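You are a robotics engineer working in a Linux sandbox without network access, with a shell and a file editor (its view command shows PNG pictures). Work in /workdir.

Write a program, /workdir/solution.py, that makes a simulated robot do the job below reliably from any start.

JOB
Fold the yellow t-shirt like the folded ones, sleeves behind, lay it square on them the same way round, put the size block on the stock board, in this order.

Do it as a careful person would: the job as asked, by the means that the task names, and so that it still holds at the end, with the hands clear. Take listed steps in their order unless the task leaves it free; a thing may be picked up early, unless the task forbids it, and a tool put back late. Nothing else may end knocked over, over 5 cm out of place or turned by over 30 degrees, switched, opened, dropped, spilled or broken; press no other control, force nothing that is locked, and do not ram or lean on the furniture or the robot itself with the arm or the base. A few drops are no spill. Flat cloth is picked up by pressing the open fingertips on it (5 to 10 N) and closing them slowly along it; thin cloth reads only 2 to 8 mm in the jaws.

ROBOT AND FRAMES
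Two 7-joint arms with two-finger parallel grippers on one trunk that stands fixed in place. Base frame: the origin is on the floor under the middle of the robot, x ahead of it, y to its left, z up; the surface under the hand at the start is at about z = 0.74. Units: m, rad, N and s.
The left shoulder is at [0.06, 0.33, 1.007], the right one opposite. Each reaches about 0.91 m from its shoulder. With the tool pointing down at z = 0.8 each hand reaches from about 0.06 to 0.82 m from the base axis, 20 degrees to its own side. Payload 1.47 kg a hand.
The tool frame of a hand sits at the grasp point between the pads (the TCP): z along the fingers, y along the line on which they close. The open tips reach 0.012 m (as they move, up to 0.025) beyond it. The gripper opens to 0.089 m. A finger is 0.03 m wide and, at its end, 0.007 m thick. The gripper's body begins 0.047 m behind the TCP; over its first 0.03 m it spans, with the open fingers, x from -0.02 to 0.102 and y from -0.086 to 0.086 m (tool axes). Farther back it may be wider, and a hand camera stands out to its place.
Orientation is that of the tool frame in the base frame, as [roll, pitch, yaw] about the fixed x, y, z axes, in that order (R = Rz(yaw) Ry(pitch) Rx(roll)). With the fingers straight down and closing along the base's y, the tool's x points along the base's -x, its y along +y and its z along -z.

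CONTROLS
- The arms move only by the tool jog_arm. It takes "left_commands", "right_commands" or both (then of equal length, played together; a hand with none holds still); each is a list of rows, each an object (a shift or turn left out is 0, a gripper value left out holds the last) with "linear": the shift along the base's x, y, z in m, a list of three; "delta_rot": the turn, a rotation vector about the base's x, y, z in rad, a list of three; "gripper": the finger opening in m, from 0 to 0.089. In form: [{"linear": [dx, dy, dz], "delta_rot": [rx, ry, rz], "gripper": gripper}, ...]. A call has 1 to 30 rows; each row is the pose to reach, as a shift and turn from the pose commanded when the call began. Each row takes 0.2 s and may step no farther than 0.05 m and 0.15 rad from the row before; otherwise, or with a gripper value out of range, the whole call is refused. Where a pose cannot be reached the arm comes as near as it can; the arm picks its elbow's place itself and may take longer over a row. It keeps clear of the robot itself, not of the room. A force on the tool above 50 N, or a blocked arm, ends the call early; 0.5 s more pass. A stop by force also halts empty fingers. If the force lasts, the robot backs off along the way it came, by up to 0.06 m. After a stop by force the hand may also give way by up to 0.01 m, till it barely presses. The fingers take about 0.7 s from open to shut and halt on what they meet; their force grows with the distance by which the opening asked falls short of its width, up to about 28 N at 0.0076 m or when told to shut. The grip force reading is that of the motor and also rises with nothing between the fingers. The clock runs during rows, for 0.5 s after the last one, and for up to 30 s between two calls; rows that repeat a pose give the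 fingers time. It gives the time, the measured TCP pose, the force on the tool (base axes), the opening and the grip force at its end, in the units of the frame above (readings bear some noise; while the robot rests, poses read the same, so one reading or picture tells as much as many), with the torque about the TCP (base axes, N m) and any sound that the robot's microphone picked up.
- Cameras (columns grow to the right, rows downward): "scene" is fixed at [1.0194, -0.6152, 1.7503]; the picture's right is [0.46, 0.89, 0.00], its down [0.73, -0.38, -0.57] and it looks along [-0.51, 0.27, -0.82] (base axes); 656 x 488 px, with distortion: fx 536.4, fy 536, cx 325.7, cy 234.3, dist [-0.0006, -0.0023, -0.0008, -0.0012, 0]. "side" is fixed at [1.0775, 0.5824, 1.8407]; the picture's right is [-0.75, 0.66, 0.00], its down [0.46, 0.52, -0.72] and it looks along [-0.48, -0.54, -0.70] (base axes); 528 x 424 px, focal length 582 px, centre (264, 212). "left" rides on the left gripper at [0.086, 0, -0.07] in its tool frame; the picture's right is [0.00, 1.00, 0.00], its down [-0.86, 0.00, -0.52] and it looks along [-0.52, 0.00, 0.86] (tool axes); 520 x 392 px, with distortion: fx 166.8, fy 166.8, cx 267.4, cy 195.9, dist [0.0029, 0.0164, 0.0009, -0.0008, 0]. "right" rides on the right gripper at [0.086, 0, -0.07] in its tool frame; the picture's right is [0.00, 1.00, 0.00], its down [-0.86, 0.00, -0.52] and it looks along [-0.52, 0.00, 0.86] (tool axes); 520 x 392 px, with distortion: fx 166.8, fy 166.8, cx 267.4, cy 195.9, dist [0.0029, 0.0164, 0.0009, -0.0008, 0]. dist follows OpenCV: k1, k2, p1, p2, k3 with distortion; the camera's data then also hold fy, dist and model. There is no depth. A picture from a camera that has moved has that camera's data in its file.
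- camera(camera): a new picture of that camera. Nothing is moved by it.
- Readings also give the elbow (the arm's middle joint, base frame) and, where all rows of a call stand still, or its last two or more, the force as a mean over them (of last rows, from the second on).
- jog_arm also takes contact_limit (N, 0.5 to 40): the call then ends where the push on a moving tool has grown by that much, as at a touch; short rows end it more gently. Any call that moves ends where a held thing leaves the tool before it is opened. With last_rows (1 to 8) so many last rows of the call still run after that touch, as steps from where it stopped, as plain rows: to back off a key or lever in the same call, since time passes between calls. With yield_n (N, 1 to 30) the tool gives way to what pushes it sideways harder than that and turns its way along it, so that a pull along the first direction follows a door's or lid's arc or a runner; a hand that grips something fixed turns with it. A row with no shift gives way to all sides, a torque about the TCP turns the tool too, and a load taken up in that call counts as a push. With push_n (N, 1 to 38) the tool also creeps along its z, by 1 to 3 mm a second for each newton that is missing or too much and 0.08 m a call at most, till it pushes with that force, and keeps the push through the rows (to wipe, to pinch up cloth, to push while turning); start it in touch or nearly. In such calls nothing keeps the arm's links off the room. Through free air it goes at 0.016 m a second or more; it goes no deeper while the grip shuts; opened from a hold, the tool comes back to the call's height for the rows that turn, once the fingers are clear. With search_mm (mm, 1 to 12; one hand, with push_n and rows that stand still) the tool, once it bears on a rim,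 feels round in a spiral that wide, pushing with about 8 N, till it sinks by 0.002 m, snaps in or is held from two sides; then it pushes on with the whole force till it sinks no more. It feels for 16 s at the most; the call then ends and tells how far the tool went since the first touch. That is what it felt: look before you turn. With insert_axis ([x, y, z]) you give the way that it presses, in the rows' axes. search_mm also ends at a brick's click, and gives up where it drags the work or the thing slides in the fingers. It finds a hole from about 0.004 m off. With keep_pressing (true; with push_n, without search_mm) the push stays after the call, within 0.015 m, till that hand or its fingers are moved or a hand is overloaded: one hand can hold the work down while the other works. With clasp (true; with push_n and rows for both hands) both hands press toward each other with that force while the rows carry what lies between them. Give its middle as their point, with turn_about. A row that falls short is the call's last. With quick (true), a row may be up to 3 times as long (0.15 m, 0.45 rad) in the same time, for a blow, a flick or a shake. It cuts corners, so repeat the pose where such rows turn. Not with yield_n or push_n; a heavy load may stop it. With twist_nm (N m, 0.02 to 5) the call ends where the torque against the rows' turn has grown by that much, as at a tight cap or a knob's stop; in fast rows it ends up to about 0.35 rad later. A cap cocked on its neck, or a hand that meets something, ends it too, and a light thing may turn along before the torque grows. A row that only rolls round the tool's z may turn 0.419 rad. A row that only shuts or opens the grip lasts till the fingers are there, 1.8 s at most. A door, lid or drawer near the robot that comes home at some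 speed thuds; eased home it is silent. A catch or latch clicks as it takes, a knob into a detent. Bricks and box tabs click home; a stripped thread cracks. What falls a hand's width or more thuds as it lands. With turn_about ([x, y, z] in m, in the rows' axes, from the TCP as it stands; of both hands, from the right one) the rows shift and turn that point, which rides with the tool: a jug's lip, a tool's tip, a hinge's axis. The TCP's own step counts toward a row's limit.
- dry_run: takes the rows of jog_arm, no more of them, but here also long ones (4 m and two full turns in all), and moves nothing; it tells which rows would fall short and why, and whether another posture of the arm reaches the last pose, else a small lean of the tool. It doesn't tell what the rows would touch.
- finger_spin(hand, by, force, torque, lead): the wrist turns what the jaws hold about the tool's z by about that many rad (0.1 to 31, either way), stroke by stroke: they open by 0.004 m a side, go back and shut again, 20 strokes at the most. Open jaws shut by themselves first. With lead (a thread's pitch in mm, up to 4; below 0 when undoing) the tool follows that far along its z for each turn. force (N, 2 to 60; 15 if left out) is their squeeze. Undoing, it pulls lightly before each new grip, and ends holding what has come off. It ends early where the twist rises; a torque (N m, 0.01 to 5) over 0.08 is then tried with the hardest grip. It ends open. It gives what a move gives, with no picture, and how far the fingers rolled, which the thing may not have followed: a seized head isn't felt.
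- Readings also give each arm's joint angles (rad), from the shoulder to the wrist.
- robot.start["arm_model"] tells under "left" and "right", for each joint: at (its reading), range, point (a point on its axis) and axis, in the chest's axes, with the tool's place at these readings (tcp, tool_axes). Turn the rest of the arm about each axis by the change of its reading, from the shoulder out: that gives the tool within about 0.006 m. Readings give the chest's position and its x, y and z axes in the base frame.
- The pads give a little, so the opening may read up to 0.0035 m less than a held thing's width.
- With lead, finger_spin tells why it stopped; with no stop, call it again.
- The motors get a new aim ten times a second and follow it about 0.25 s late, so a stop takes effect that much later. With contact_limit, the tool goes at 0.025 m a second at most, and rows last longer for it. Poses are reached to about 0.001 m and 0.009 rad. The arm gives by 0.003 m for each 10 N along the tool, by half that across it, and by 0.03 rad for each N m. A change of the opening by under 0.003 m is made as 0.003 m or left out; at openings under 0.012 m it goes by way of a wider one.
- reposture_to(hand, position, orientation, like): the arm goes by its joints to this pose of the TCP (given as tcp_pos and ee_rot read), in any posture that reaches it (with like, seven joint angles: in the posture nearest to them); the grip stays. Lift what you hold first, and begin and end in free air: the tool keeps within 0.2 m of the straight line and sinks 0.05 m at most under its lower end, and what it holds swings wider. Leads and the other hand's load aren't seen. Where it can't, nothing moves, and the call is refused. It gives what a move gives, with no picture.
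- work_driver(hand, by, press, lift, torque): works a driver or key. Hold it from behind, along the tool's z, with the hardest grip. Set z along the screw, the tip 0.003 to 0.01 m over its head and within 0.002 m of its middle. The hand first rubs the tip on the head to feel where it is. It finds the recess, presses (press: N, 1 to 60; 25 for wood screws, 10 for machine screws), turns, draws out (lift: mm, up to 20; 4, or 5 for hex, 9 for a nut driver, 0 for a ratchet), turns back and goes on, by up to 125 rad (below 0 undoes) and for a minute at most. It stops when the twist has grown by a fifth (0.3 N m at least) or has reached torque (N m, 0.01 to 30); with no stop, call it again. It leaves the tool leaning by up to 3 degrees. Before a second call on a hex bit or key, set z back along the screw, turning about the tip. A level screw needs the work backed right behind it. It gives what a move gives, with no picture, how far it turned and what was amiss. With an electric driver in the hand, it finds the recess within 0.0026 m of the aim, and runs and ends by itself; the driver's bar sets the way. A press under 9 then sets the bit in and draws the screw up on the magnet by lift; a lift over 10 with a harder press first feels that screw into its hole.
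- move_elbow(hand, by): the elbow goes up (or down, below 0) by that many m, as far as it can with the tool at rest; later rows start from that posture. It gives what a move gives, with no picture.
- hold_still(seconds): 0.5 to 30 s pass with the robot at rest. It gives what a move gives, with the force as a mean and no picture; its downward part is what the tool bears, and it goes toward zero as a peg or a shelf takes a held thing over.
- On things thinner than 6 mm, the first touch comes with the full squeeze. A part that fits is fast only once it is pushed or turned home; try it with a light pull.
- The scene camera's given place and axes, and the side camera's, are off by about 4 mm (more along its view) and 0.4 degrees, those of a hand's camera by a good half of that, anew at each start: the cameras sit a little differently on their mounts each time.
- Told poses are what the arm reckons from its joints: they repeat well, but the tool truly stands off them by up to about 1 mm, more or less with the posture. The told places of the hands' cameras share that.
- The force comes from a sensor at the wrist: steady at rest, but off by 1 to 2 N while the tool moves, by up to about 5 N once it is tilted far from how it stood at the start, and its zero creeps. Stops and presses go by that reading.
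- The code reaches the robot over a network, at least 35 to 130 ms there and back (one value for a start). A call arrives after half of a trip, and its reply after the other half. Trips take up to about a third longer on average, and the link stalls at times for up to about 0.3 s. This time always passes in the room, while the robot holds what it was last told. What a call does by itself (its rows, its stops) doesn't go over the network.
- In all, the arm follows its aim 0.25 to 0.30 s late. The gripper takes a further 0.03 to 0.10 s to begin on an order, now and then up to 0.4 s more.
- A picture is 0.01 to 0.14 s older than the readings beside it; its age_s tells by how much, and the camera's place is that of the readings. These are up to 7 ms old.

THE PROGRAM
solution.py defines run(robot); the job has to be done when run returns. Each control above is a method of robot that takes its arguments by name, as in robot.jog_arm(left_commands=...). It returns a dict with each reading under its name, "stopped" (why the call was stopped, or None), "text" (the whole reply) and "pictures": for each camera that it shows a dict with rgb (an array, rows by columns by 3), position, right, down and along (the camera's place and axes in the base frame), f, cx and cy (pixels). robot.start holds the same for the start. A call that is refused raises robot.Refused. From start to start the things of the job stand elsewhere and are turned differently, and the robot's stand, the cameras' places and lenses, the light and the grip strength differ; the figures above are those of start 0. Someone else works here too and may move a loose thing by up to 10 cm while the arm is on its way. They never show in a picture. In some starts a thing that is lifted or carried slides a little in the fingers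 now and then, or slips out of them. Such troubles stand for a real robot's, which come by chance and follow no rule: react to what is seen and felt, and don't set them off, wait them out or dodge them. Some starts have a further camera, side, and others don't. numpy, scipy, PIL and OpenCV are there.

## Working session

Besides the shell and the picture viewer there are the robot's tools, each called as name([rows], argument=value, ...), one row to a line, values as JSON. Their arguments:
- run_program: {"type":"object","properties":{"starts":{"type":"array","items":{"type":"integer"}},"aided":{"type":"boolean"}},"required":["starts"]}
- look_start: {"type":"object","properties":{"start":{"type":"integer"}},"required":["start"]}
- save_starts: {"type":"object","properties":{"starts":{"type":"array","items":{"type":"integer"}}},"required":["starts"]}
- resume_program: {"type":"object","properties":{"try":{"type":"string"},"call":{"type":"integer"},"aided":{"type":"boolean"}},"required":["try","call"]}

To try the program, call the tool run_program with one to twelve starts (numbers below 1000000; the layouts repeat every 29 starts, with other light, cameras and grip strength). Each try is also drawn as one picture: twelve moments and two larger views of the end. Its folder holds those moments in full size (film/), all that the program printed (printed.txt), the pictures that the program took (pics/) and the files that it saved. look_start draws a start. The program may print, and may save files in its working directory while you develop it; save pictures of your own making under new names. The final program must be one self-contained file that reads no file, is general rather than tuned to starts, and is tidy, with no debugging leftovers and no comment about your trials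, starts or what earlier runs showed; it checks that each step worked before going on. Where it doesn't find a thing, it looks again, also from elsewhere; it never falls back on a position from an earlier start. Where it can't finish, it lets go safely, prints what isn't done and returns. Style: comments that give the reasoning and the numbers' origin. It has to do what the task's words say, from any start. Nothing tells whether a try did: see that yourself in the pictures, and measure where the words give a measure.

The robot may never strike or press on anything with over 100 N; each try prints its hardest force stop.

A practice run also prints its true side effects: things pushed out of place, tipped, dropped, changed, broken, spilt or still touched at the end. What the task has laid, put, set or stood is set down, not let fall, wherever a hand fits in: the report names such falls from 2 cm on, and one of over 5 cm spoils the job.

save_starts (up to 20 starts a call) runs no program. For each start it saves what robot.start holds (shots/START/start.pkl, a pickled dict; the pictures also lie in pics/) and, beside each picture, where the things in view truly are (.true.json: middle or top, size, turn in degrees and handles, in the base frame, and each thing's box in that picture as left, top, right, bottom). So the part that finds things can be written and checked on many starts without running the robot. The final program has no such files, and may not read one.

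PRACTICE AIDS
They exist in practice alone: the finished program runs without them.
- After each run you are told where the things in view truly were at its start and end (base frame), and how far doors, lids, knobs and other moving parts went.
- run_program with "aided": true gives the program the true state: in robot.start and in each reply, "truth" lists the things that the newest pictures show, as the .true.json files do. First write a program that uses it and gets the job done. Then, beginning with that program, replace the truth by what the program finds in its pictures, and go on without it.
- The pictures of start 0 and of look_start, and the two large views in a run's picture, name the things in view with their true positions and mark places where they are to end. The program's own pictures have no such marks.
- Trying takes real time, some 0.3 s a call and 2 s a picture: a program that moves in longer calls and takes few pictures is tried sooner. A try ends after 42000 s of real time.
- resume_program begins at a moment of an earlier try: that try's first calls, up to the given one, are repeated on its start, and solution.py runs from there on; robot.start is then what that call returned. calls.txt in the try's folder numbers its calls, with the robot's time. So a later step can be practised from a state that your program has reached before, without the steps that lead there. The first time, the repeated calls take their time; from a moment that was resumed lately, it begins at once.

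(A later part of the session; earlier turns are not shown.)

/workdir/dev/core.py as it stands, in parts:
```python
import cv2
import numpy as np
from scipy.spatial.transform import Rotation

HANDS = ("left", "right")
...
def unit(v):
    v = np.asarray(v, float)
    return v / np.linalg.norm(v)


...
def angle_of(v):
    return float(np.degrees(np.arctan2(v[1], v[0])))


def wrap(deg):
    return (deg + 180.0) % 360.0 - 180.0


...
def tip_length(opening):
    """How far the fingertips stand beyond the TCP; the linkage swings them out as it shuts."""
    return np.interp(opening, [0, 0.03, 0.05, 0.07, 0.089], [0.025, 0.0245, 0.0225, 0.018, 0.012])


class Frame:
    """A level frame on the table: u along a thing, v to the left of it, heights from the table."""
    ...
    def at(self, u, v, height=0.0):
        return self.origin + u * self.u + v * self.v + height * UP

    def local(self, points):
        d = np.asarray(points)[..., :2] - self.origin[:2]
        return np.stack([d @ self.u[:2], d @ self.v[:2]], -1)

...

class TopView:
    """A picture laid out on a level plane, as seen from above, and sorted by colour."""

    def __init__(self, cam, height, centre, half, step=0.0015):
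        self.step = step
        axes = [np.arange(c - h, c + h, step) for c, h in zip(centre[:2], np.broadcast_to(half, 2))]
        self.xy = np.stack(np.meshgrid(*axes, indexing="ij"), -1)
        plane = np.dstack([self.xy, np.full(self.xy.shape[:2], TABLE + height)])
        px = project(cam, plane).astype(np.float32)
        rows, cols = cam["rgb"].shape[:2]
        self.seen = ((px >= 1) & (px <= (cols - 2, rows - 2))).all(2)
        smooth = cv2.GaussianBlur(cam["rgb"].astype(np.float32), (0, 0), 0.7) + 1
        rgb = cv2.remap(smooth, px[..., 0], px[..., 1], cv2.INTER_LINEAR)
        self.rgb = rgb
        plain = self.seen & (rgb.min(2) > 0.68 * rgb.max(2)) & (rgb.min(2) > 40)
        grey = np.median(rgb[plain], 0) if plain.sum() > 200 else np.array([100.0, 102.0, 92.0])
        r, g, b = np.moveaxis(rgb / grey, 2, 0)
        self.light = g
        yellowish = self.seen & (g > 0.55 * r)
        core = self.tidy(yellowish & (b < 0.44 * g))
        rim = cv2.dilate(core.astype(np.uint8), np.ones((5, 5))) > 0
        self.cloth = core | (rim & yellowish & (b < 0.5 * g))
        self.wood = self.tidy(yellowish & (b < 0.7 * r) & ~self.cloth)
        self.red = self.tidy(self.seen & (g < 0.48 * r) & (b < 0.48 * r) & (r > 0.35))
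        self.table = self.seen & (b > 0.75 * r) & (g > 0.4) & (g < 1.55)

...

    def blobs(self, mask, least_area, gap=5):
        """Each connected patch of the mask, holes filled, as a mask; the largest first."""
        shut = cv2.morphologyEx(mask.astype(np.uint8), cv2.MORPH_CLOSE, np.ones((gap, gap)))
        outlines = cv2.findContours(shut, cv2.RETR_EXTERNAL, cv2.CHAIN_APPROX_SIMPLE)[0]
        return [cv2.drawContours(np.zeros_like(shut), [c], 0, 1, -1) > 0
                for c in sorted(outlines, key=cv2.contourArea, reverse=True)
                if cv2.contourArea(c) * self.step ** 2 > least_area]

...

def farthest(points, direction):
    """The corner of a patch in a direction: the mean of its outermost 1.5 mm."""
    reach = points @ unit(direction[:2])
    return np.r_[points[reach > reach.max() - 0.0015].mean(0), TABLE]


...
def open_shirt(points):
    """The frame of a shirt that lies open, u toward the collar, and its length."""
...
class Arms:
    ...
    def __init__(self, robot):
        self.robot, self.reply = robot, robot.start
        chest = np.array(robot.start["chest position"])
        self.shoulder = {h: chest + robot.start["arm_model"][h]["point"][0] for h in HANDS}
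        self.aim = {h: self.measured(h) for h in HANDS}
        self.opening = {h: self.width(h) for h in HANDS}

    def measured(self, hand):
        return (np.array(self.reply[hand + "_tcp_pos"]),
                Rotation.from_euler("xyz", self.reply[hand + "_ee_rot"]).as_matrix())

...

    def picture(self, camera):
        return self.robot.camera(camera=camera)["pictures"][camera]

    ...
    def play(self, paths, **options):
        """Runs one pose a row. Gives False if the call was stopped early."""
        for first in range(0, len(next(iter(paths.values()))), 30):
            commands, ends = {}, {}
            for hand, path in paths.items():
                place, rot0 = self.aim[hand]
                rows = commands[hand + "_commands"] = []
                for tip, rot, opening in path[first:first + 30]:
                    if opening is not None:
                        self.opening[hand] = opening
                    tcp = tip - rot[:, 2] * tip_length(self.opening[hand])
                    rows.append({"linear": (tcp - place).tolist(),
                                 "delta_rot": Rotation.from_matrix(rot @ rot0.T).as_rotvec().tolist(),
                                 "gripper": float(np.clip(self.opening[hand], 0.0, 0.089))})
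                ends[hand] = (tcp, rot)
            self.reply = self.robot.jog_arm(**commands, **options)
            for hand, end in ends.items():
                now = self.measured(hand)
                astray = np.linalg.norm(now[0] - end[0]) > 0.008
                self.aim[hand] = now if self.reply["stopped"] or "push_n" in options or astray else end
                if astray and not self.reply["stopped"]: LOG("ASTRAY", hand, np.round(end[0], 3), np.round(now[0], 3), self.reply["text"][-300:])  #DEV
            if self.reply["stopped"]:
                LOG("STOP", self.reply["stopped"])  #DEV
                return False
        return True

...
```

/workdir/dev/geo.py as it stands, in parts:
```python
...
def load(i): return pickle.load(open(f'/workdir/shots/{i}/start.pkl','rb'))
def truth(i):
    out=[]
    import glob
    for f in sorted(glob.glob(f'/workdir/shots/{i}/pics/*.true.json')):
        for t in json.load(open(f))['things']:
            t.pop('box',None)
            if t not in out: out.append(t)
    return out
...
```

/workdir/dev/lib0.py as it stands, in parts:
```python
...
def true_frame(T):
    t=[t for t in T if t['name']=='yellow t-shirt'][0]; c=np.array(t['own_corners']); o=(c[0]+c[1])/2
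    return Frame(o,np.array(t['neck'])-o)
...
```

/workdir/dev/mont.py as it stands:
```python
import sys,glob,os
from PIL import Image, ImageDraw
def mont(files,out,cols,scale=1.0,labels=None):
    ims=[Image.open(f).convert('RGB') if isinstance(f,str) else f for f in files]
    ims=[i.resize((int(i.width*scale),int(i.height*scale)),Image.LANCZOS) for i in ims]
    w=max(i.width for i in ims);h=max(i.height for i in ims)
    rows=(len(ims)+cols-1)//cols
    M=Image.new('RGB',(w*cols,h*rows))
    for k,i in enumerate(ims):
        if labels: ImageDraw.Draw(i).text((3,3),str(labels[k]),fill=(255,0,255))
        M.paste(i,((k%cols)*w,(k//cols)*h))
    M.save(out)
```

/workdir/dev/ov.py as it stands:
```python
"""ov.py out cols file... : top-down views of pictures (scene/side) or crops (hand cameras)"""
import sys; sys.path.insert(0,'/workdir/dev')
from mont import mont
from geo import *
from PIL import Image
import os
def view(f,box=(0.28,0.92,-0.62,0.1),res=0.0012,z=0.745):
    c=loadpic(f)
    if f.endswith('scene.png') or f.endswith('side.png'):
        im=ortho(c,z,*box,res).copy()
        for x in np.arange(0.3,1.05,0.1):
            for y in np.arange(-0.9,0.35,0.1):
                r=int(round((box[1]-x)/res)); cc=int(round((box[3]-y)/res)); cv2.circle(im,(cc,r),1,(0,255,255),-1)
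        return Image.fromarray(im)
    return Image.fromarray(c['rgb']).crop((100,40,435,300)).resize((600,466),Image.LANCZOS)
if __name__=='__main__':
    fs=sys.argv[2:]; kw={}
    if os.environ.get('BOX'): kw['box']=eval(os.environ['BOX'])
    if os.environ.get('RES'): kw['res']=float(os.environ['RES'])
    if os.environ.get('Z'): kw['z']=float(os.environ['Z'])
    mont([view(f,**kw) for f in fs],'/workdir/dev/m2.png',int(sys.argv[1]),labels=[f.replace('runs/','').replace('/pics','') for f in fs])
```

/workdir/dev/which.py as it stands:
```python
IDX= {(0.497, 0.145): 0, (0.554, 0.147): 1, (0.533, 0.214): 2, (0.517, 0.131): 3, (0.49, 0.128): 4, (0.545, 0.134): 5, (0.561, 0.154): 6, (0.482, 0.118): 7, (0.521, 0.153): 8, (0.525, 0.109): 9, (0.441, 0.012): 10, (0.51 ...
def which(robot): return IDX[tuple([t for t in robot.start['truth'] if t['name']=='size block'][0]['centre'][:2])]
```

View /workdir/dev/m2.png

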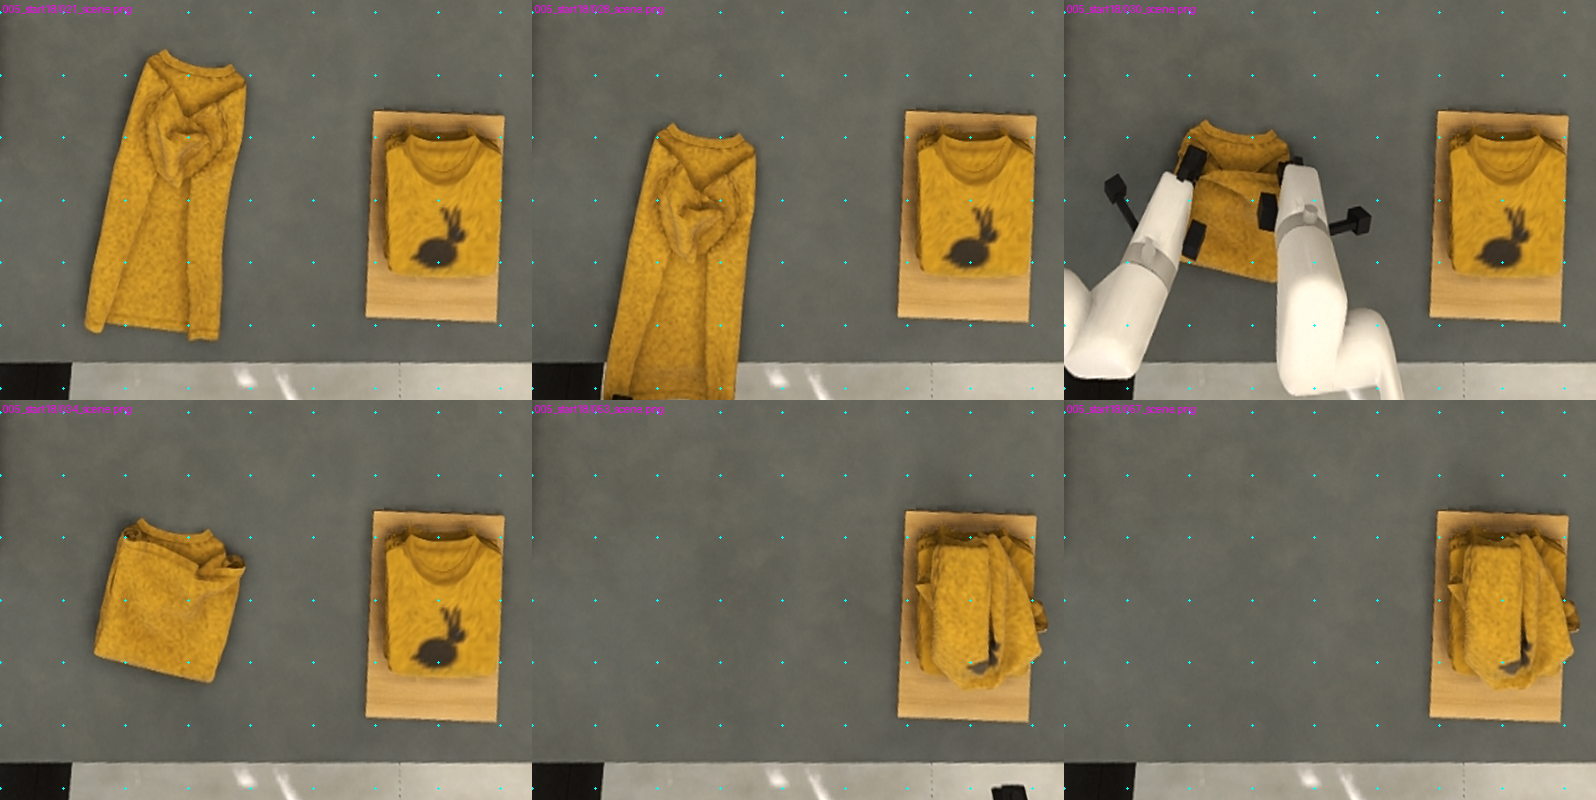

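```bash
cd /workdir; ls runs/005_start19/pics/*scene.png runs/005_start4/pics/*scene.png | tr '\n' ' '; grep -n "def " dev/e2.py; sed -n '/def spin2/,/^def /p;/def slide/,/^def /p' dev/e2.py | head -40
python3 - <<'E'
import sys; sys.path.insert(0,'dev')
from geo import *
for i in range(29):
    T=truth(i); s=load(i); g=lambda n:[t for t in T if t['name']==n and 'centre' in t]
    sh=g('yellow t-shirt')[0]; bd=g('stock board')[0]; bn=g('plywood shirt bin')
    print(i,sh['centre'][:2],'bd',bd['centre'][:2],bd['yaw'],'bin',(bn[0]['centre'][:2],bn[0]['yaw']) if bn else None,'cam',np.round(s['pictures']['scene']['position'],2))
E
```

```text
runs/005_start19/pics/000_scene.png runs/005_start19/pics/021_scene.png runs/005_start19/pics/028_scene.png runs/005_start19/pics/030_scene.png runs/005_start19/pics/034_scene.png runs/005_start19/pics/040_scene.png runs/005_start19/pics/043_scene.png runs/005_start19/pics/046_scene.png runs/005_start19/pics/049_scene.png runs/005_start19/pics/052_scene.png runs/005_start19/pics/056_scene.png runs/005_start4/pics/000_scene.png runs/005_start4/pics/021_scene.png runs/005_start4/pics/028_scene.png runs/005_start4/pics/031_scene.png runs/005_start4/pics/035_scene.png runs/005_start4/pics/041_scene.png runs/005_start4/pics/044_scene.png runs/005_start4/pics/047_scene.png runs/005_start4/pics/050_scene.png runs/005_start4/pics/053_scene.png runs/005_start4/pics/057_scene.png 1:def which(robot):
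4:def run(robot):
6:    def pre(Y): b.go({h:[(b.cmd[h][0]+[0.03,0,-0.02],tool(y/2),None),(b.cmd[h][0]+[0.06,0,-0.04],tool(y),None)] for h,y in Y.items()},rstep=0.42,quick=True); b.show('pre')
0 [0.632, -0.255] bd [0.577, -0.686] -97.0 bin None cam [ 1.02 -0.62  1.75]Traceback (most recent call last):
  File "<stdin>", line 5, in <module>
IndexError: list index out of range
```

```bash
cd /workdir; cat dev/e2.py | cut -c1-260 | head -30
python3 - <<'E'
import sys; sys.path.insert(0,'dev')
from geo import *
for i in range(29):
    T=truth(i); s=load(i); g=lambda n:[t for t in T if n in t['name'] and 'centre' in t]
    sh=g('t-shirt')[0]; bd=g('board'); bn=g('bin')
    print(i,sh['centre'][:2],'bd',(bd[0]['centre'][:2],bd[0]['yaw']) if bd else [t for t in T if 'board' in t['name']],'bin',(bn[0]['centre'][:2],bn[0]['yaw']) if bn else None,'cam',np.round(s['pictures']['scene']['position'],2))
E
BOX="(0.25,0.92,-0.55,0.0)" RES=0.0014 python3 dev/ov.py 4 runs/005_start19/pics/0{21,28,30,34}_scene.png runs/005_start4/pics/0{21,28,31,35}_scene.png
```

```text
def which(robot):
    t=[t for t in robot.start['truth'] if t['name']=='size block'][0]['centre']
    return {(0.512,0.136):'A',(0.517,0.131):'B',(0.482,0.118):'C',(0.479,0.115):'D'}[tuple(t[:2])]
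def run(robot):
    b=Bot(robot); F=true_frame(robot.start['truth']); e=which(robot); print(e)
    def pre(Y): b.go({h:[(b.cmd[h][0]+[0.03,0,-0.02],tool(y/2),None),(b.cmd[h][0]+[0.06,0,-0.04],tool(y),None)] for h,y in Y.items()},rstep=0.42,quick=True); b.show('pre')
    if e=='A':
        c=F(0.24,0); c1=np.array([0.60,-0.26,ZT]); w=0.07
        rel={'left':np.array([-0.17,0.05,0]),'right':np.array([0.14,-0.09,0])}; y0={'left':135,'right':135}; pre(y0)
        b.go({h:[(tip2tcp(c+rel[h]+[0,0,0.05],DOWN,w),tool(y0[h]),w),(tip2tcp(c+rel[h]+[0,0,0.005],DOWN,w),None,w)] for h in rel},step=0.05,rstep=0.14); b.show('above')
        for t0,t1 in ((0,0.5),(0.5,1)):
            b.rows({h:[(np.r_[(c+(c1-c)*t+Rz(-t*np.pi/2)@rel[h])[:2],b.cmd[h][0][2]],tool(y0[h]-90*t),w) for t in ([0,0] if t0==0 else [])+list(np.linspace(t0,t1,9)[1:])] for h in rel},push_n=4); b.show('turn'); b.pic('scene')
        b.go({h:[(b.cmd[h][0]+[0,0,0.05],None,None),([0.35,0.1 if h=='left' else -0.55,0.95],None,None)] for h in rel},step=0.05); b.show('up'); b.pic('scene')
    if e=='B':
        c=F(0.24,0); c1=np.array([0.60,-0.26,ZT]); w=0.089; h='right'; pre({h:135})
        b.go({h:[(tip2tcp(c+[0,0,0.05],DOWN,w),tool(135),w),(tip2tcp(c+[0,0,0.005],DOWN,w),None,w)]},step=0.05,rstep=0.14); b.show('above')
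        for t0,t1 in ((0,0.5),(0.5,1)):
            b.rows({h:[(np.r_[(c+(c1-c)*t)[:2],b.cmd[h][0][2]],tool(135-90*t),w) for t in ([0,0] if t0==0 else [])+list(np.linspace(t0,t1,9)[1:])]},push_n=4); b.show('turn'); b.pic('scene')
        b.go({h:[(b.cmd[h][0]+[0,0,0.05],None,None),([0.35,-0.55,0.95],None,None)]},step=0.05); b.show('up'); b.pic('scene')
    if e=='C':
        h='right'; vf=-0.09; pre({h:180})
        p=F(0.315,-0.215); d=F.d(0,-1); pinch(b,{h:(p,d,0.035,tool(closing(d,180)))}); b.pic('right')
        arc(b,{h:(p,F(0.315,2*vf+0.215-0.005))},n=12,tilt=25); b.pic('right'); release(b,{h:-d}); b.pic('scene')
        p=F(0.02,-0.145); pinch(b,{h:(p,d,0.03,tool(closing(d,180)))}); b.pic('right')
        arc(b,{h:(p,F(0.02,2*vf+0.145-0.005))},n=8); b.pic('right'); release(b,{h:-d}); b.to(h,[0.35,-0.55,0.95],step=0.05); b.pic('scene')
    if e=='D':
        pre({'left':180,'right':180}); vf=0.09; d=F.d(0,1); pr=F(0.315,0.215); pl=F(0.02,0.145)
        Rr=rotv(-F.d(0,1)*np.radians(25))@tool(closing(d,180))
        pinch(b,{'right':(pr,d,0.035,Rr),'left':(pl,d,0.03,tool(closing(d,180)))}); b.pic('right','left')
        arc(b,{'right':(pr,F(0.315,2*vf-0.215+0.005)),'left':(pl,F(0.02,2*vf-0.145+0.005))},n=12,tilt=0); b.pic('scene'); release(b,{'left':-d,'right':-d})
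0 [0.632, -0.255] bd ([0.577, -0.686], -97.0) bin None cam [ 1.02 -0.62  1.75]
1 [0.669, -0.206] bd [{'name': 'stock board', 'top': [0.626, -0.653, 0.745], 'size': [0.2, 0.32], 'yaw': -78.0}] bin None cam [ 1.41 -0.44  1.46]
2 [0.669, -0.155] bd ([0.63, -0.565], -90.0) bin None cam [ 1.31 -0.07  1.53]
3 [0.632, -0.255] bd ([0.58, -0.665], -90.0) bin ([0.752, 0.141], -97.0) cam [ 1.27 -0.18  1.57]
4 [0.619, -0.256] bd [{'name': 'stock board', 'top': [0.578, -0.7, 0.745], 'size': [0.2, 0.32], 'yaw': -96.0}] bin None cam [ 1.35 -0.55  1.45]
5 [0.682, -0.255] bd ([0.629, -0.693], -84.0) bin ([0.805, 0.14], -87.0) cam [1.48 0.23 1.8 ]
6 [0.682, -0.204] bd [{'name': 'stock board', 'top': [0.63, -0.645, 0.745], 'size': [0.2, 0.32], 'yaw': -77.0}] bin ([0.796, 0.195], -86.0) cam [ 1.59 -0.06  1.8 ]
7 [0.632, -0.255] bd ([0.58, -0.665], -90.0) bin ([0.755, 0.131], -91.0) cam [ 1.3  -0.34  1.52]
8 [0.632, -0.256] bd ([0.58, -0.665], -90.0) bin ([0.711, 0.14], -87.0) cam [ 1.14 -0.89  1.4 ]
9 [0.619, -0.256] bd ([0.58, -0.681], -94.0) bin ([0.756, 0.102], -92.0) cam [ 1.15 -0.23  1.71]
10 [0.582, -0.354] bd ([0.526, -0.807], -84.0) bin ([0.708, 0.049], -88.0) cam [ 1.25 -0.5   1.6 ]
11 [0.619, -0.254] bd ([0.578, -0.681], -91.0) bin None cam [ 1.22 -0.36  1.64]
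12 [0.669, -0.256] bd [{'name': 'stock board', 'top': [0.63, -0.665, 0.745], 'size': [0.2, 0.32], 'yaw': -90.0}] bin ([0.773, 0.104], -76.0) cam [1.6  0.22 1.63]
13 [0.619, -0.255] bd ([0.58, -0.665], -90.0) bin ([0.753, 0.104], -95.0) cam [ 1.1  -0.28  1.74]
14 [0.632, -0.254] bd ([0.578, -0.662], -88.0) bin ([0.73, 0.155], -90.0) cam [ 1.25 -0.28  1.6 ]
15 [0.582, -0.354] bd ([0.526, -0.784], -85.0) bin ([0.68, 0.055], -90.0) cam [ 1.22 -0.88  1.42]
16 [0.619, -0.255] bd ([0.578, -0.71], -75.0) bin ([0.786, 0.137], -98.0) cam [1.08 0.09 1.73]
17 [0.619, -0.306] bd ([0.58, -0.715], -90.0) bin None cam [ 1.1  -0.65  1.67]
18 [0.632, -0.255] bd [{'name': 'stock board', 'top': [0.58, -0.697, 0.745], 'size': [0.2, 0.32], 'yaw': -92.0}] bin None cam [ 1.36 -0.21  1.99]
19 [0.619, -0.255] bd ([0.58, -0.665], -90.0) bin None cam [ 1.22 -0.01  1.6 ]
20 [0.619, -0.305] bd ([0.581, -0.732], -99.0) bin ([0.767, 0.075], -98.0) cam [ 1.02 -1.06  1.45]
21 [0.669, -0.206] bd ([0.63, -0.615], -90.0) bin ([0.731, 0.154], -89.0) cam [ 1.02 -0.75  1.64]
22 [0.632, -0.255] bd ([0.578, -0.663], -94.0) bin ([0.74, 0.133], -86.0) cam [ 1.32 -0.31  1.52]
23 [0.619, -0.254] bd ([0.576, -0.681], -90.0) bin ([0.789, 0.107], -82.0) cam [ 1.21 -0.72  1.5 ]
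24 [0.632, -0.256] bd ([0.576, -0.7], -87.0) bin ([0.803, 0.124], -91.0) cam [1.28 0.15 1.43]
25 [0.669, -0.156] bd [{'name': 'stock board', 'top': [0.63, -0.565, 0.745], 'size': [0.2, 0.32], 'yaw': -90.0}] bin None cam [1.1  0.12 1.7 ]
26 [0.619, -0.355] bd [{'name': 'stock board', 'top': [0.58, -0.765, 0.745], 'size': [0.2, 0.32], 'yaw': -90.0}] bin None cam [ 1.13 -0.24  1.72]
27 [0.669, -0.255] bd [{'name': 'stock board', 'top': [0.626, -0.668, 0.745], 'size': [0.2, 0.32], 'yaw': -87.0}] bin None cam [1.1  0.33 1.5 ]
28 [0.619, -0.256] bd ([0.578, -0.704], -79.0) bin None cam [ 1.15 -0.2   1.75]
```

View /workdir/dev/m2.png

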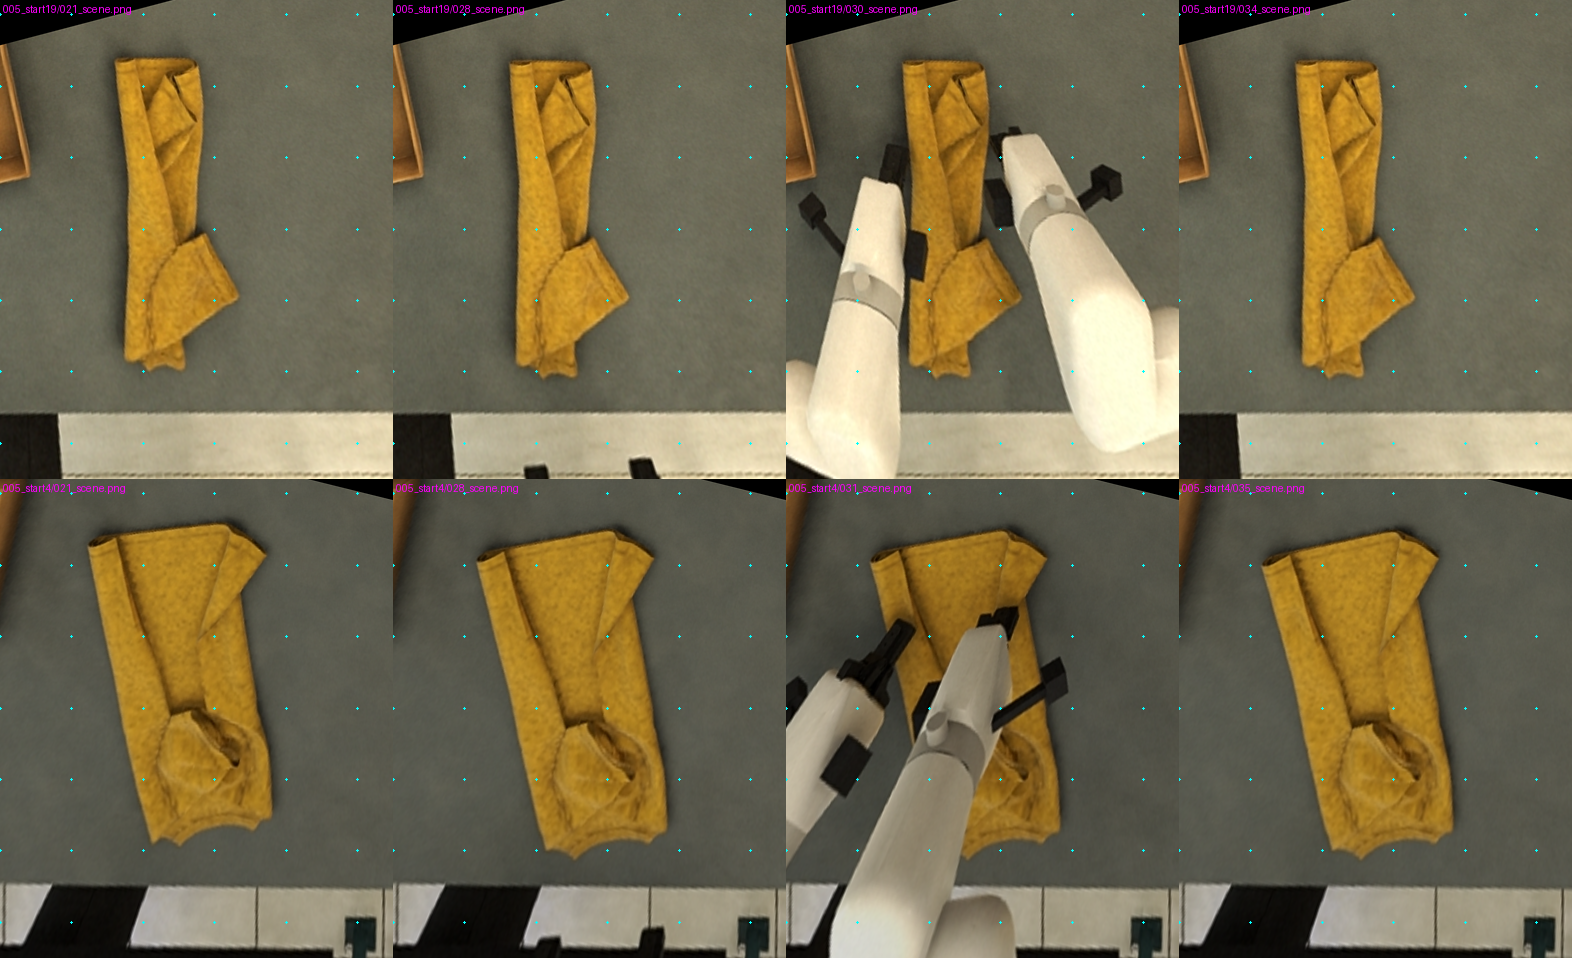

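save_starts(starts=[100,101,102,103,104,105,106,107,108,109,110,111,112,113,114,115,116,117,118,119])

```text
shots/100: start.pkl, pics/000_scene.true.json, pics/000_right.true.json, pics/000_left.true.json, pics/000_side.true.json
shots/101: start.pkl, pics/000_scene.true.json, pics/000_right.true.json, pics/000_left.true.json, pics/000_side.true.json
shots/102: start.pkl, pics/000_scene.true.json, pics/000_right.true.json, pics/000_left.true.json, pics/000_side.true.json
shots/103: start.pkl, pics/000_scene.true.json, pics/000_right.true.json, pics/000_left.true.json, pics/000_side.true.json
shots/104: start.pkl, pics/000_scene.true.json, pics/000_right.true.json, pics/000_left.true.json, pics/000_side.true.json
shots/105: start.pkl, pics/000_scene.true.json, pics/000_right.true.json, pics/000_left.true.json, pics/000_side.true.json
shots/106: start.pkl, pics/000_scene.true.json, pics/000_right.true.json, pics/000_left.true.json, pics/000_side.true.json
shots/107: start.pkl, pics/000_scene.true.json, pics/000_right.true.json, pics/000_left.true.json, pics/000_side.true.json
shots/108: start.pkl, pics/000_scene.true.json, pics/000_right.true.json, pics/000_left.true.json, pics/000_side.true.json
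shots/109: start.pkl, pics/000_scene.true.json, pics/000_right.true.json, pics/000_left.true.json, pics/000_side.true.json
shots/110: start.pkl, pics/000_scene.true.json, pics/000_right.true.json, pics/000_left.true.json, pics/000_side.true.json
shots/111: start.pkl, pics/000_scene.true.json, pics/000_right.true.json, pics/000_left.true.json, pics/000_side.true.json
shots/112: start.pkl, pics/000_scene.true.json, pics/000_right.true.json, pics/000_left.true.json, pics/000_side.true.json
shots/113: start.pkl, pics/000_scene.true.json, pics/000_right.true.json, pics/000_left.true.json, pics/000_side.true.json
shots/114: start.pkl, pics/000_scene.true.json, pics/000_right.true.json, pics/000_left.true.json, pics/000_side.true.json
shots/115: start.pkl, pics/000_scene.true.json, pics/000_right.true.json, pics/000_left.true.json, pics/000_side.true.json
shots/116: start.pkl, pics/000_scene.true.json, pics/000_right.true.json, pics/000_left.true.json, pics/000_side.true.json
shots/117: start.pkl, pics/000_scene.true.json, pics/000_right.true.json, pics/000_left.true.json, pics/000_side.true.json
shots/118: start.pkl, pics/000_scene.true.json, pics/000_right.true.json, pics/000_left.true.json, pics/000_side.true.json
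shots/119: start.pkl, pics/000_scene.true.json, pics/000_right.true.json, pics/000_left.true.json, pics/000_side.true.json
```

```bash
cd /workdir; python3 - <<'E'
import re
s=open('dev/core.py').read()
s=s.replace("from scipy.spatial.transform import Rotation","from scipy.spatial import cKDTree\nfrom scipy.spatial.transform import Rotation")
# patches
a=s.index("    def blobs(self"); b=s.index("def farthest")
s=s[:a]+'''    def patches(self, mask, least_area, gap=5):
        """Each connected patch of a mask, its holes filled; the largest first."""
        shut = cv2.morphologyEx(mask.astype(np.uint8), cv2.MORPH_CLOSE, np.ones((gap, gap)))
        contours = cv2.findContours(shut, cv2.RETR_EXTERNAL, cv2.CHAIN_APPROX_NONE)[0]
        in_view = cv2.erode(self.seen.astype(np.uint8), np.ones((5, 5)), borderValue=0) > 0
        beside = cv2.dilate((self.table | self.wood).astype(np.uint8), np.ones((7, 7))) > 0
        found = []
        for contour in sorted(contours, key=cv2.contourArea, reverse=True):
            area = cv2.contourArea(contour) * self.step ** 2
            if area > least_area:
                inside = cv2.drawContours(np.zeros_like(shut), [contour], 0, 1, -1) > 0
                rim = contour[:, 0, 1], contour[:, 0, 0]
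                found.append(Patch(self.xy[inside], self.xy[rim], self.xy[rim][(in_view & beside)[rim]],
                                   area, in_view[rim].all()))
        return found

    def cloth_at(self, place, least_area=0.01):
        """The patch of cloth nearest to a place, or None."""
        return min(self.patches(self.cloth, least_area), default=None,
                   key=lambda p: np.linalg.norm(p.points - place[:2], axis=1).min())


def match(outline, edge, frame):
    """Lays an outline (u, v) on edge points seen, starting from frame; gives the frame and the gaps left."""
    tree = cKDTree(outline)
    along = np.roll(outline, -3, 0) - np.roll(outline, 3, 0)
    normals = along[:, ::-1] * (1, -1) / (np.linalg.norm(along, axis=1, keepdims=True) + 1e-9)
    for scale in np.geomspace(0.05, 0.004, 20):
        points = frame.local(edge)
        gaps, nearest = tree.query(points)
        normal, weight = normals[nearest], 1 / (1 + (gaps / scale) ** 2)
        rows = np.c_[normal, points[:, 0] * normal[:, 1] - points[:, 1] * normal[:, 0]]
        misses = ((points - outline[nearest]) * normal).sum(1)
        du, dv, spin = np.linalg.lstsq(rows * weight[:, None], misses * weight, rcond=1e-3)[0]
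        frame = Frame(frame.at(du, dv), frame.angle + np.degrees(spin))
    return frame, gaps


'''+s[b:]
s=s.replace('''class TopView:''','''# points fill a patch, outline runs round it, edge is the part of that which nothing hides.
Patch = namedtuple("Patch", "points outline edge area in_view")


class TopView:''')
s=s.replace("import cv2\n","from collections import namedtuple\n\nimport cv2\n",1)
# always go by the measured pose
s=s.replace("        self.aim = {h: self.measured(h) for h in HANDS}\n","")
a=s.index("    def measured"); b=s.index("    def picture")
s=s[:a]+'''    def tcp(self, hand):
        return np.array(self.reply[hand + "_tcp_pos"])

    def rot(self, hand):
        return Rotation.from_euler("xyz", self.reply[hand + "_ee_rot"]).as_matrix()

    def width(self, hand):
        return self.reply[hand + "_width"]

    def tip(self, hand):
        return self.tcp(hand) + self.rot(hand)[:, 2] * tip_length(self.opening[hand])

'''+s[b:]
s=s.replace("place, rot0 = self.aim[hand]","place, rot0 = self.tcp(hand), self.rot(hand)")
s=s.replace("commands, ends = {}, {}","commands = {}\n            ends = {}  #DEV")
s=s.replace("ends[hand] = (tcp, rot)","ends[hand] = tcp  #DEV")
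a=s.index("            for hand, end in ends.items():"); b=s.index('            if self.reply["stopped"]:')
s=s[:a]+'''            for hand, end in ends.items():  #DEV
                if np.linalg.norm(self.tcp(hand) - end) > 0.006 and not self.reply["stopped"]: LOG("ASTRAY", hand, end, self.tcp(hand), self.reply["text"][-300:] if "push_n" not in options else "")  #DEV
'''+s[b:]
open('dev/core.py','w').write(s)
E
cat > dev/build.sh <<'E'
#!/bin/sh
cd /workdir; cat dev/core.py dev/steps.py dev/which.py dev/devtail.py > solution.py
E
chmod +x dev/build.sh
```

```text
(no output)
```

```bash
cd /workdir; cat > dev/t1.py <<'E'
import sys; sys.path.insert(0,'dev')
from geo import load,truth
from core import *
import numpy as np
def table_edge(view, near_x, y):
    xs, ys = view.xy[:, 0, 0], view.xy[0, :, 1]
    cols = abs(ys - y) < 0.4
    jump = np.abs(np.log(view.rgb[4:, cols] / view.rgb[:-4, cols])).sum(2) * view.seen[:-4, cols]
    line = np.median(jump, 1) * (xs[2:-2] < near_x)
    return xs[2:-2][line > 0.5 * line.max()].max(), line.max()
for i in list(range(29))+list(range(100,120)):
    s=load(i); T=truth(i); t=[t for t in T if t['name']=='yellow t-shirt'][0]
    c=np.array(t['own_corners']); o=(c[0]+c[1])/2; u=unit((np.array(t['neck'])-o)[:2]); F=Frame(o[:2]+u*0.226,angle_of(u))
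    v=TopView(s['pictures']['scene'],0.003,(0.62,-0.25),(0.42,0.72),0.002)
    P=v.patches(v.cloth,0.01); sh=P[0]; f,L=open_shirt(sh.points); out=f.local(sh.outline)
    res=[]
    for h in HANDS:
        hv=TopView(s['pictures'][h],0.003,f.origin,0.35,0.002); p=hv.cloth_at(f.origin)
        g,gaps=match(out,p.edge,f); res.append(f"{h[0]} n{len(p.edge)} {np.round((g.origin-F.origin)[:2]*1000).astype(int)} {wrap(g.angle-F.angle):.1f} gap {np.median(gaps)*1000:.1f} {np.percentile(gaps,90)*1000:.1f}")
    bd=[t for t in T if t['name']=='stock board'][0]; bx=bd.get('top',bd.get('centre'))[0]
    e,m=table_edge(v,sh.points[:,0].min(),f.origin[1])
    print(i,int(sh.in_view),f"{len(sh.edge)/len(sh.outline):.2f}",int(P[1].in_view) if len(P)>1 else None,np.round((f.origin-F.origin)[:2]*1000).astype(int),'|',*res,f"| edge {e-bx+0.24:.3f} {m:.1f}", 'side' in s['pictures'], np.round(s['pictures']['scene']['position'],1) if i>=100 else '')
E
python3 dev/t1.py
```

```text
/workdir/dev/t1.py:8: RuntimeWarning: invalid value encountered in divide
  jump = np.abs(np.log(view.rgb[4:, cols] / view.rgb[:-4, cols])).sum(2) * view.seen[:-4, cols]
/workdir/dev/t1.py:8: RuntimeWarning: divide by zero encountered in log
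  jump = np.abs(np.log(view.rgb[4:, cols] / view.rgb[:-4, cols])).sum(2) * view.seen[:-4, cols]
/workdir/dev/t1.py:8: RuntimeWarning: invalid value encountered in multiply
  jump = np.abs(np.log(view.rgb[4:, cols] / view.rgb[:-4, cols])).sum(2) * view.seen[:-4, cols]
Traceback (most recent call last):
  File "/workdir/dev/t1.py", line 21, in <module>
    e,m=table_edge(v,sh.points[:,0].min(),f.origin[1])
        ~~~~~~~~~~^^^^^^^^^^^^^^^^^^^^^^^^^^^^^^^^^^^^
  File "/workdir/dev/t1.py", line 10, in table_edge
    return xs[2:-2][line > 0.5 * line.max()].max(), line.max()
           ~~~~~~~~~~~~~~~~~~~~~~~~~~~~~~~~~~~~~^^
ValueError: zero-size array to reduction operation maximum which has no identity
```

```bash
cd /workdir; sed -i 's/rgb = cv2.remap(smooth, px\[..., 0\], px\[..., 1\], cv2.INTER_LINEAR)/rgb = cv2.remap(smooth, px[..., 0], px[..., 1], cv2.INTER_LINEAR, borderMode=cv2.BORDER_REPLICATE)/' dev/core.py; python3 dev/t1.py
```

```text
0 1 0.91 1 [ -7 -10] | l n810 [-8 -3] -0.3 gap 2.2 81.2 r n849 [-2 -1] -0.2 gap 3.2 99.4 | edge -0.129 4.8 True 
1 1 1.00 1 [ 3 -7] | l n844 [2 1] 0.4 gap 1.7 74.3 r n795 [ 2 -2] 0.7 gap 2.0 39.7 | edge -0.122 4.5 True 
2 1 1.00 1 [9 2] | l n860 [1 4] -0.0 gap 4.8 96.4 r n828 [ 0 -5] 0.2 gap 1.5 58.4 | edge -0.132 4.8 True 
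3 1 0.99 1 [-9  9] | l n813 [-2  0] -0.4 gap 3.0 68.4 r n888 [ 0 -6] -0.2 gap 3.3 109.2 | edge -0.106 5.8 True 
4 1 0.99 1 [ 6 -1] | l n795 [-2 -2] 0.1 gap 1.2 32.0 r n755 [ 2 -3] 0.4 gap 2.1 9.4 | edge -0.074 3.3 True 
5 1 0.98 1 [-3  1] | l n800 [-5 -2] -0.2 gap 1.9 38.8 r n791 [-5 -4] 0.0 gap 2.5 12.8 | edge -0.151 4.5 True 
6 1 1.00 1 [0 3] | l n837 [-10  -3] -0.2 gap 1.6 33.8 r n870 [-5 -1] -0.2 gap 3.4 57.3 | edge -0.140 5.0 True 
7 1 1.00 1 [-8  7] | l n771 [-6 -1] -1.0 gap 2.1 12.6 r n973 [ 0 -5] -0.5 gap 3.0 85.3 | edge -0.098 3.1 True 
8 1 1.00 0 [  8 -16] | l n703 [-5  0] -0.3 gap 1.8 4.4 r n833 [-8 -2] 0.7 gap 1.6 36.3 | edge -0.072 3.7 True 
9 1 1.00 1 [ 5 -5] | l n809 [0 2] 0.1 gap 1.5 18.7 r n786 [-1 -3] -0.0 gap 1.6 4.8 | edge -0.112 5.4 True 
10 1 0.99 1 [-9  2] | l n692 [-7  0] -1.2 gap 2.7 14.8 r n811 [-4 -1] -0.1 gap 1.7 13.1 | edge 0.006 1.6 True 
11 1 1.00 1 [1 5] | l n822 [3 2] -0.2 gap 2.4 52.3 r n813 [1 1] -0.4 gap 2.1 37.2 | edge -0.112 4.7 True 
12 1 0.99 1 [1 3] | l n849 [ 2 -3] -0.6 gap 1.7 61.5 r n823 [0 2] 0.3 gap 2.0 71.3 | edge 0.000 2.2 True 
13 1 1.00 1 [ 4 -3] | l n827 [-2  3] 0.5 gap 1.8 34.3 r n850 [ 1 -1] 0.3 gap 2.6 53.0 | edge -0.120 5.7 True 
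14 1 1.00 1 [-1 -2] | l n759 [-3  1] -0.4 gap 2.3 22.1 r n871 [-7 -2] 0.1 gap 2.5 108.7 | edge -0.094 5.2 True 
15 1 0.99 1 [  1 -10] | l n681 [-8  0] -1.0 gap 1.5 3.8 r n772 [-12  -4] -0.3 gap 2.0 4.8 | edge 0.024 1.7 True 
16 1 0.97 1 [-4  1] | l n678 [ 3 -1] 0.3 gap 1.6 3.5 r n756 [ 0 -4] 0.3 gap 1.9 5.9 | edge 0.000 1.5 True 
17 1 0.99 1 [12 -1] | l n874 [-2  3] 0.0 gap 2.0 111.3 r n900 [ 0 -4] 0.0 gap 1.9 80.1 | edge -0.104 4.6 True 
18 1 0.99 1 [-8  1] | l n771 [-6 -3] -0.3 gap 1.8 11.0 r n765 [-7 -1] 0.4 gap 7.3 115.6 | edge -0.122 5.4 True 
19 1 0.98 1 [  1 -13] | l n854 [-1  1] 0.5 gap 2.4 62.3 r n837 [ 1 -1] 0.2 gap 2.3 72.1 | edge -0.106 5.0 True 
20 1 1.00 0 [ 6 -6] | l n820 [0 0] 0.5 gap 1.1 59.7 r n795 [ 3 -6] 0.2 gap 2.0 6.0 | edge -0.103 3.5 True 
21 1 0.99 0 [  0 -13] | l n822 [-1  1] -0.1 gap 1.6 29.5 r n874 [-1 -1] 0.2 gap 1.8 60.1 | edge 0.002 3.5 True 
22 1 1.00 1 [2 0] | l n813 [-5 -1] -0.5 gap 1.3 10.7 r n881 [-5 -3] -0.1 gap 1.6 96.5 | edge -0.078 4.2 True 
23 1 1.00 1 [ 9 -8] | l n809 [4 4] 0.9 gap 1.7 14.9 r n796 [-1 -2] 0.6 gap 1.7 20.5 | edge -0.082 5.2 True 
24 1 1.00 1 [ 2 -1] | l n839 [-6  3] -0.2 gap 1.6 56.9 r n819 [-6 -5] 0.2 gap 2.9 61.4 | edge 0.022 1.3 True 
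25 0 0.99 1 [10 -4] | l n809 [3 2] 0.3 gap 4.3 67.5 r n778 [-3  3] 0.4 gap 2.0 37.0 | edge -0.162 4.7 True 
26 1 1.00 1 [13 -2] | l n899 [ 3 -1] 0.5 gap 2.5 75.5 r n778 [0 0] -0.3 gap 1.6 14.4 | edge 0.016 2.1 True 
27 1 0.97 1 [18 11] | l n889 [-2  2] -1.1 gap 3.8 78.2 r n792 [-2  0] -0.1 gap 2.4 32.1 | edge -0.126 5.2 True 
28 1 1.00 1 [-5 -1] | l n785 [5 0] -0.0 gap 1.4 3.9 r n772 [ 1 -1] -0.3 gap 1.6 5.0 | edge -0.004 2.6 True 
100 1 1.00 1 [12 -9] | l n840 [-1  0] 0.2 gap 1.5 41.7 r n862 [ 5 -9] 0.0 gap 1.8 82.7 | edge -0.082 4.2 True [ 1.3 -0.5  1.5]
101 1 1.00 1 [-3  1] | l n719 [-11   2] -0.5 gap 1.4 9.2 r n871 [-10   0] 0.5 gap 1.8 75.6 | edge 0.012 1.6 True [1.1 0.  1.6]
102 1 1.00 1 [0 0] | l n832 [-6 -2] -0.2 gap 1.6 41.7 r n864 [-4 -2] 0.2 gap 2.4 61.6 | edge 0.016 1.5 True [ 1.2 -0.2  1.6]
103 1 0.98 1 [ 0 10] | l n810 [1 1] 0.5 gap 1.9 36.7 r n800 [5 0] 0.3 gap 2.0 41.3 | edge -0.120 4.8 True [ 1.1 -0.7  1.7]
104 1 1.00 0 [ 0 -5] | l n697 [-4  7] 0.3 gap 3.6 35.8 r n753 [ 0 -1] 0.4 gap 1.4 48.0 | edge -0.112 3.9 True [ 1.  -1.   1.5]
105 1 0.98 1 [-2  0] | l n800 [-7 -3] 0.0 gap 1.8 44.7 r n827 [-8  0] 0.1 gap 2.4 38.3 | edge -0.096 4.3 True [ 1.2 -0.8  1.5]
106 1 1.00 1 [ 0 -7] | l n840 [2 3] 0.4 gap 3.4 48.0 r n785 [ 3 -3] 0.3 gap 2.3 18.0 | edge -0.118 5.1 True [ 1.1 -0.5  1.7]
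107 1 0.98 0 [0 6] | l n856 [ 4 -2] 0.1 gap 1.5 69.2 r n922 [-2 -2] -0.1 gap 2.4 127.5 | edge 0.001 2.0 True [ 0.9 -0.8  1.7]
108 1 1.00 1 [ 8 -6] | l n893 [ 0 -2] -0.1 gap 1.4 127.9 r n845 [-2 -1] 0.1 gap 1.6 53.9 | edge -0.154 4.8 True [ 1.2 -0.3  1.7]
109 1 0.96 1 [-7  7] | l n714 [-17  11] 2.3 gap 6.8 24.6 r n835 [ 1 -3] -0.6 gap 5.7 61.5 | edge -0.126 5.2 True [ 1.1 -0.6  1.7]
110 1 1.00 1 [12 -1] | l n737 [ 7 -1] 0.1 gap 1.9 5.2 r n751 [-3 -5] -0.2 gap 1.9 12.4 | edge -0.074 5.4 True [ 1.3 -0.5  1.5]
111 1 1.00 1 [1 2] | l n791 [-2  2] -0.0 gap 2.7 9.4 r n832 [-5 -6] 0.0 gap 2.4 41.8 | edge -0.086 4.7 True [ 1.3 -0.2  1.6]
112 1 0.99 1 [22 -4] | l n885 [0 1] 0.3 gap 2.3 109.2 r n792 [1 1] 0.7 gap 1.9 37.2 | edge -0.106 4.4 True [ 1.7 -0.2  1.7]
113 1 1.00 1 [-1  2] | l n813 [7 3] 0.5 gap 3.5 45.4 r n897 [0 3] 0.5 gap 5.3 132.5 | edge -0.002 1.3 True [ 1.1 -0.4  1.7]
114 1 1.00 0 [ 6 -6] | l n749 [0 2] 0.3 gap 2.1 20.8 r n838 [-2  0] 0.2 gap 1.9 64.1 | edge -0.144 4.5 True [ 1.  -1.   1.4]
115 1 1.00 1 [ 2 -6] | l n889 [3 0] 0.3 gap 1.9 95.1 r n946 [4 1] -0.1 gap 4.0 107.7 | edge -0.120 4.3 True [ 1.2 -0.3  1.7]
116 1 1.00 1 [0 2] | l n793 [-8  7] 0.0 gap 2.2 73.6 r n841 [-4 -3] 0.2 gap 1.9 61.9 | edge -0.077 3.5 True [1.2 0.3 1.4]
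117 1 0.99 1 [1 7] | l n802 [1 0] -0.5 gap 1.9 48.9 r n762 [ 1 -7] -1.1 gap 2.7 10.2 | edge -0.136 3.3 True [ 1.4 -0.1  1.5]
118 1 0.99 0 [4 5] | l n883 [ 6 -1] 0.4 gap 2.0 85.3 r n853 [ 3 -4] -0.4 gap 2.4 80.0 | edge -0.180 4.0 True [ 0.8 -0.9  1.5]
119 1 0.96 1 [0 2] | l n793 [-4  6] -0.2 gap 3.4 48.0 r n849 [-3  0] 0.3 gap 2.7 77.5 | edge 0.012 1.9 True [1.  0.1 1.7]
```

```bash
cd /workdir; cat > dev/t2.py <<'E'
import sys; sys.path.insert(0,'dev')
from geo import load,truth
from core import *
from mont import mont
from PIL import Image
def show(v,mask=True):
    im=v.rgb.clip(0,255).astype(np.uint8).copy()
    if mask:
        for m,c in((v.cloth,(0,255,0)),(v.wood,(255,0,255)),(v.red,(0,255,255))):
            e=m&~(cv2.erode(m.astype(np.uint8),np.ones((3,3)))>0); im[e]=c
    im[~v.seen]=0
    return Image.fromarray(im[::-1,::-1])
if __name__=='__main__':
    ims=[]
    for i in (0,18,109):
        s=load(i)
        for c in('scene','left','right'): ims.append(show(TopView(s['pictures'][c],0.003,(0.6,-0.25),(0.42,0.6),0.0023)))
    mont(ims,'dev/m2.png',3)
E
python3 dev/t2.py
```

```text
(no output)
```

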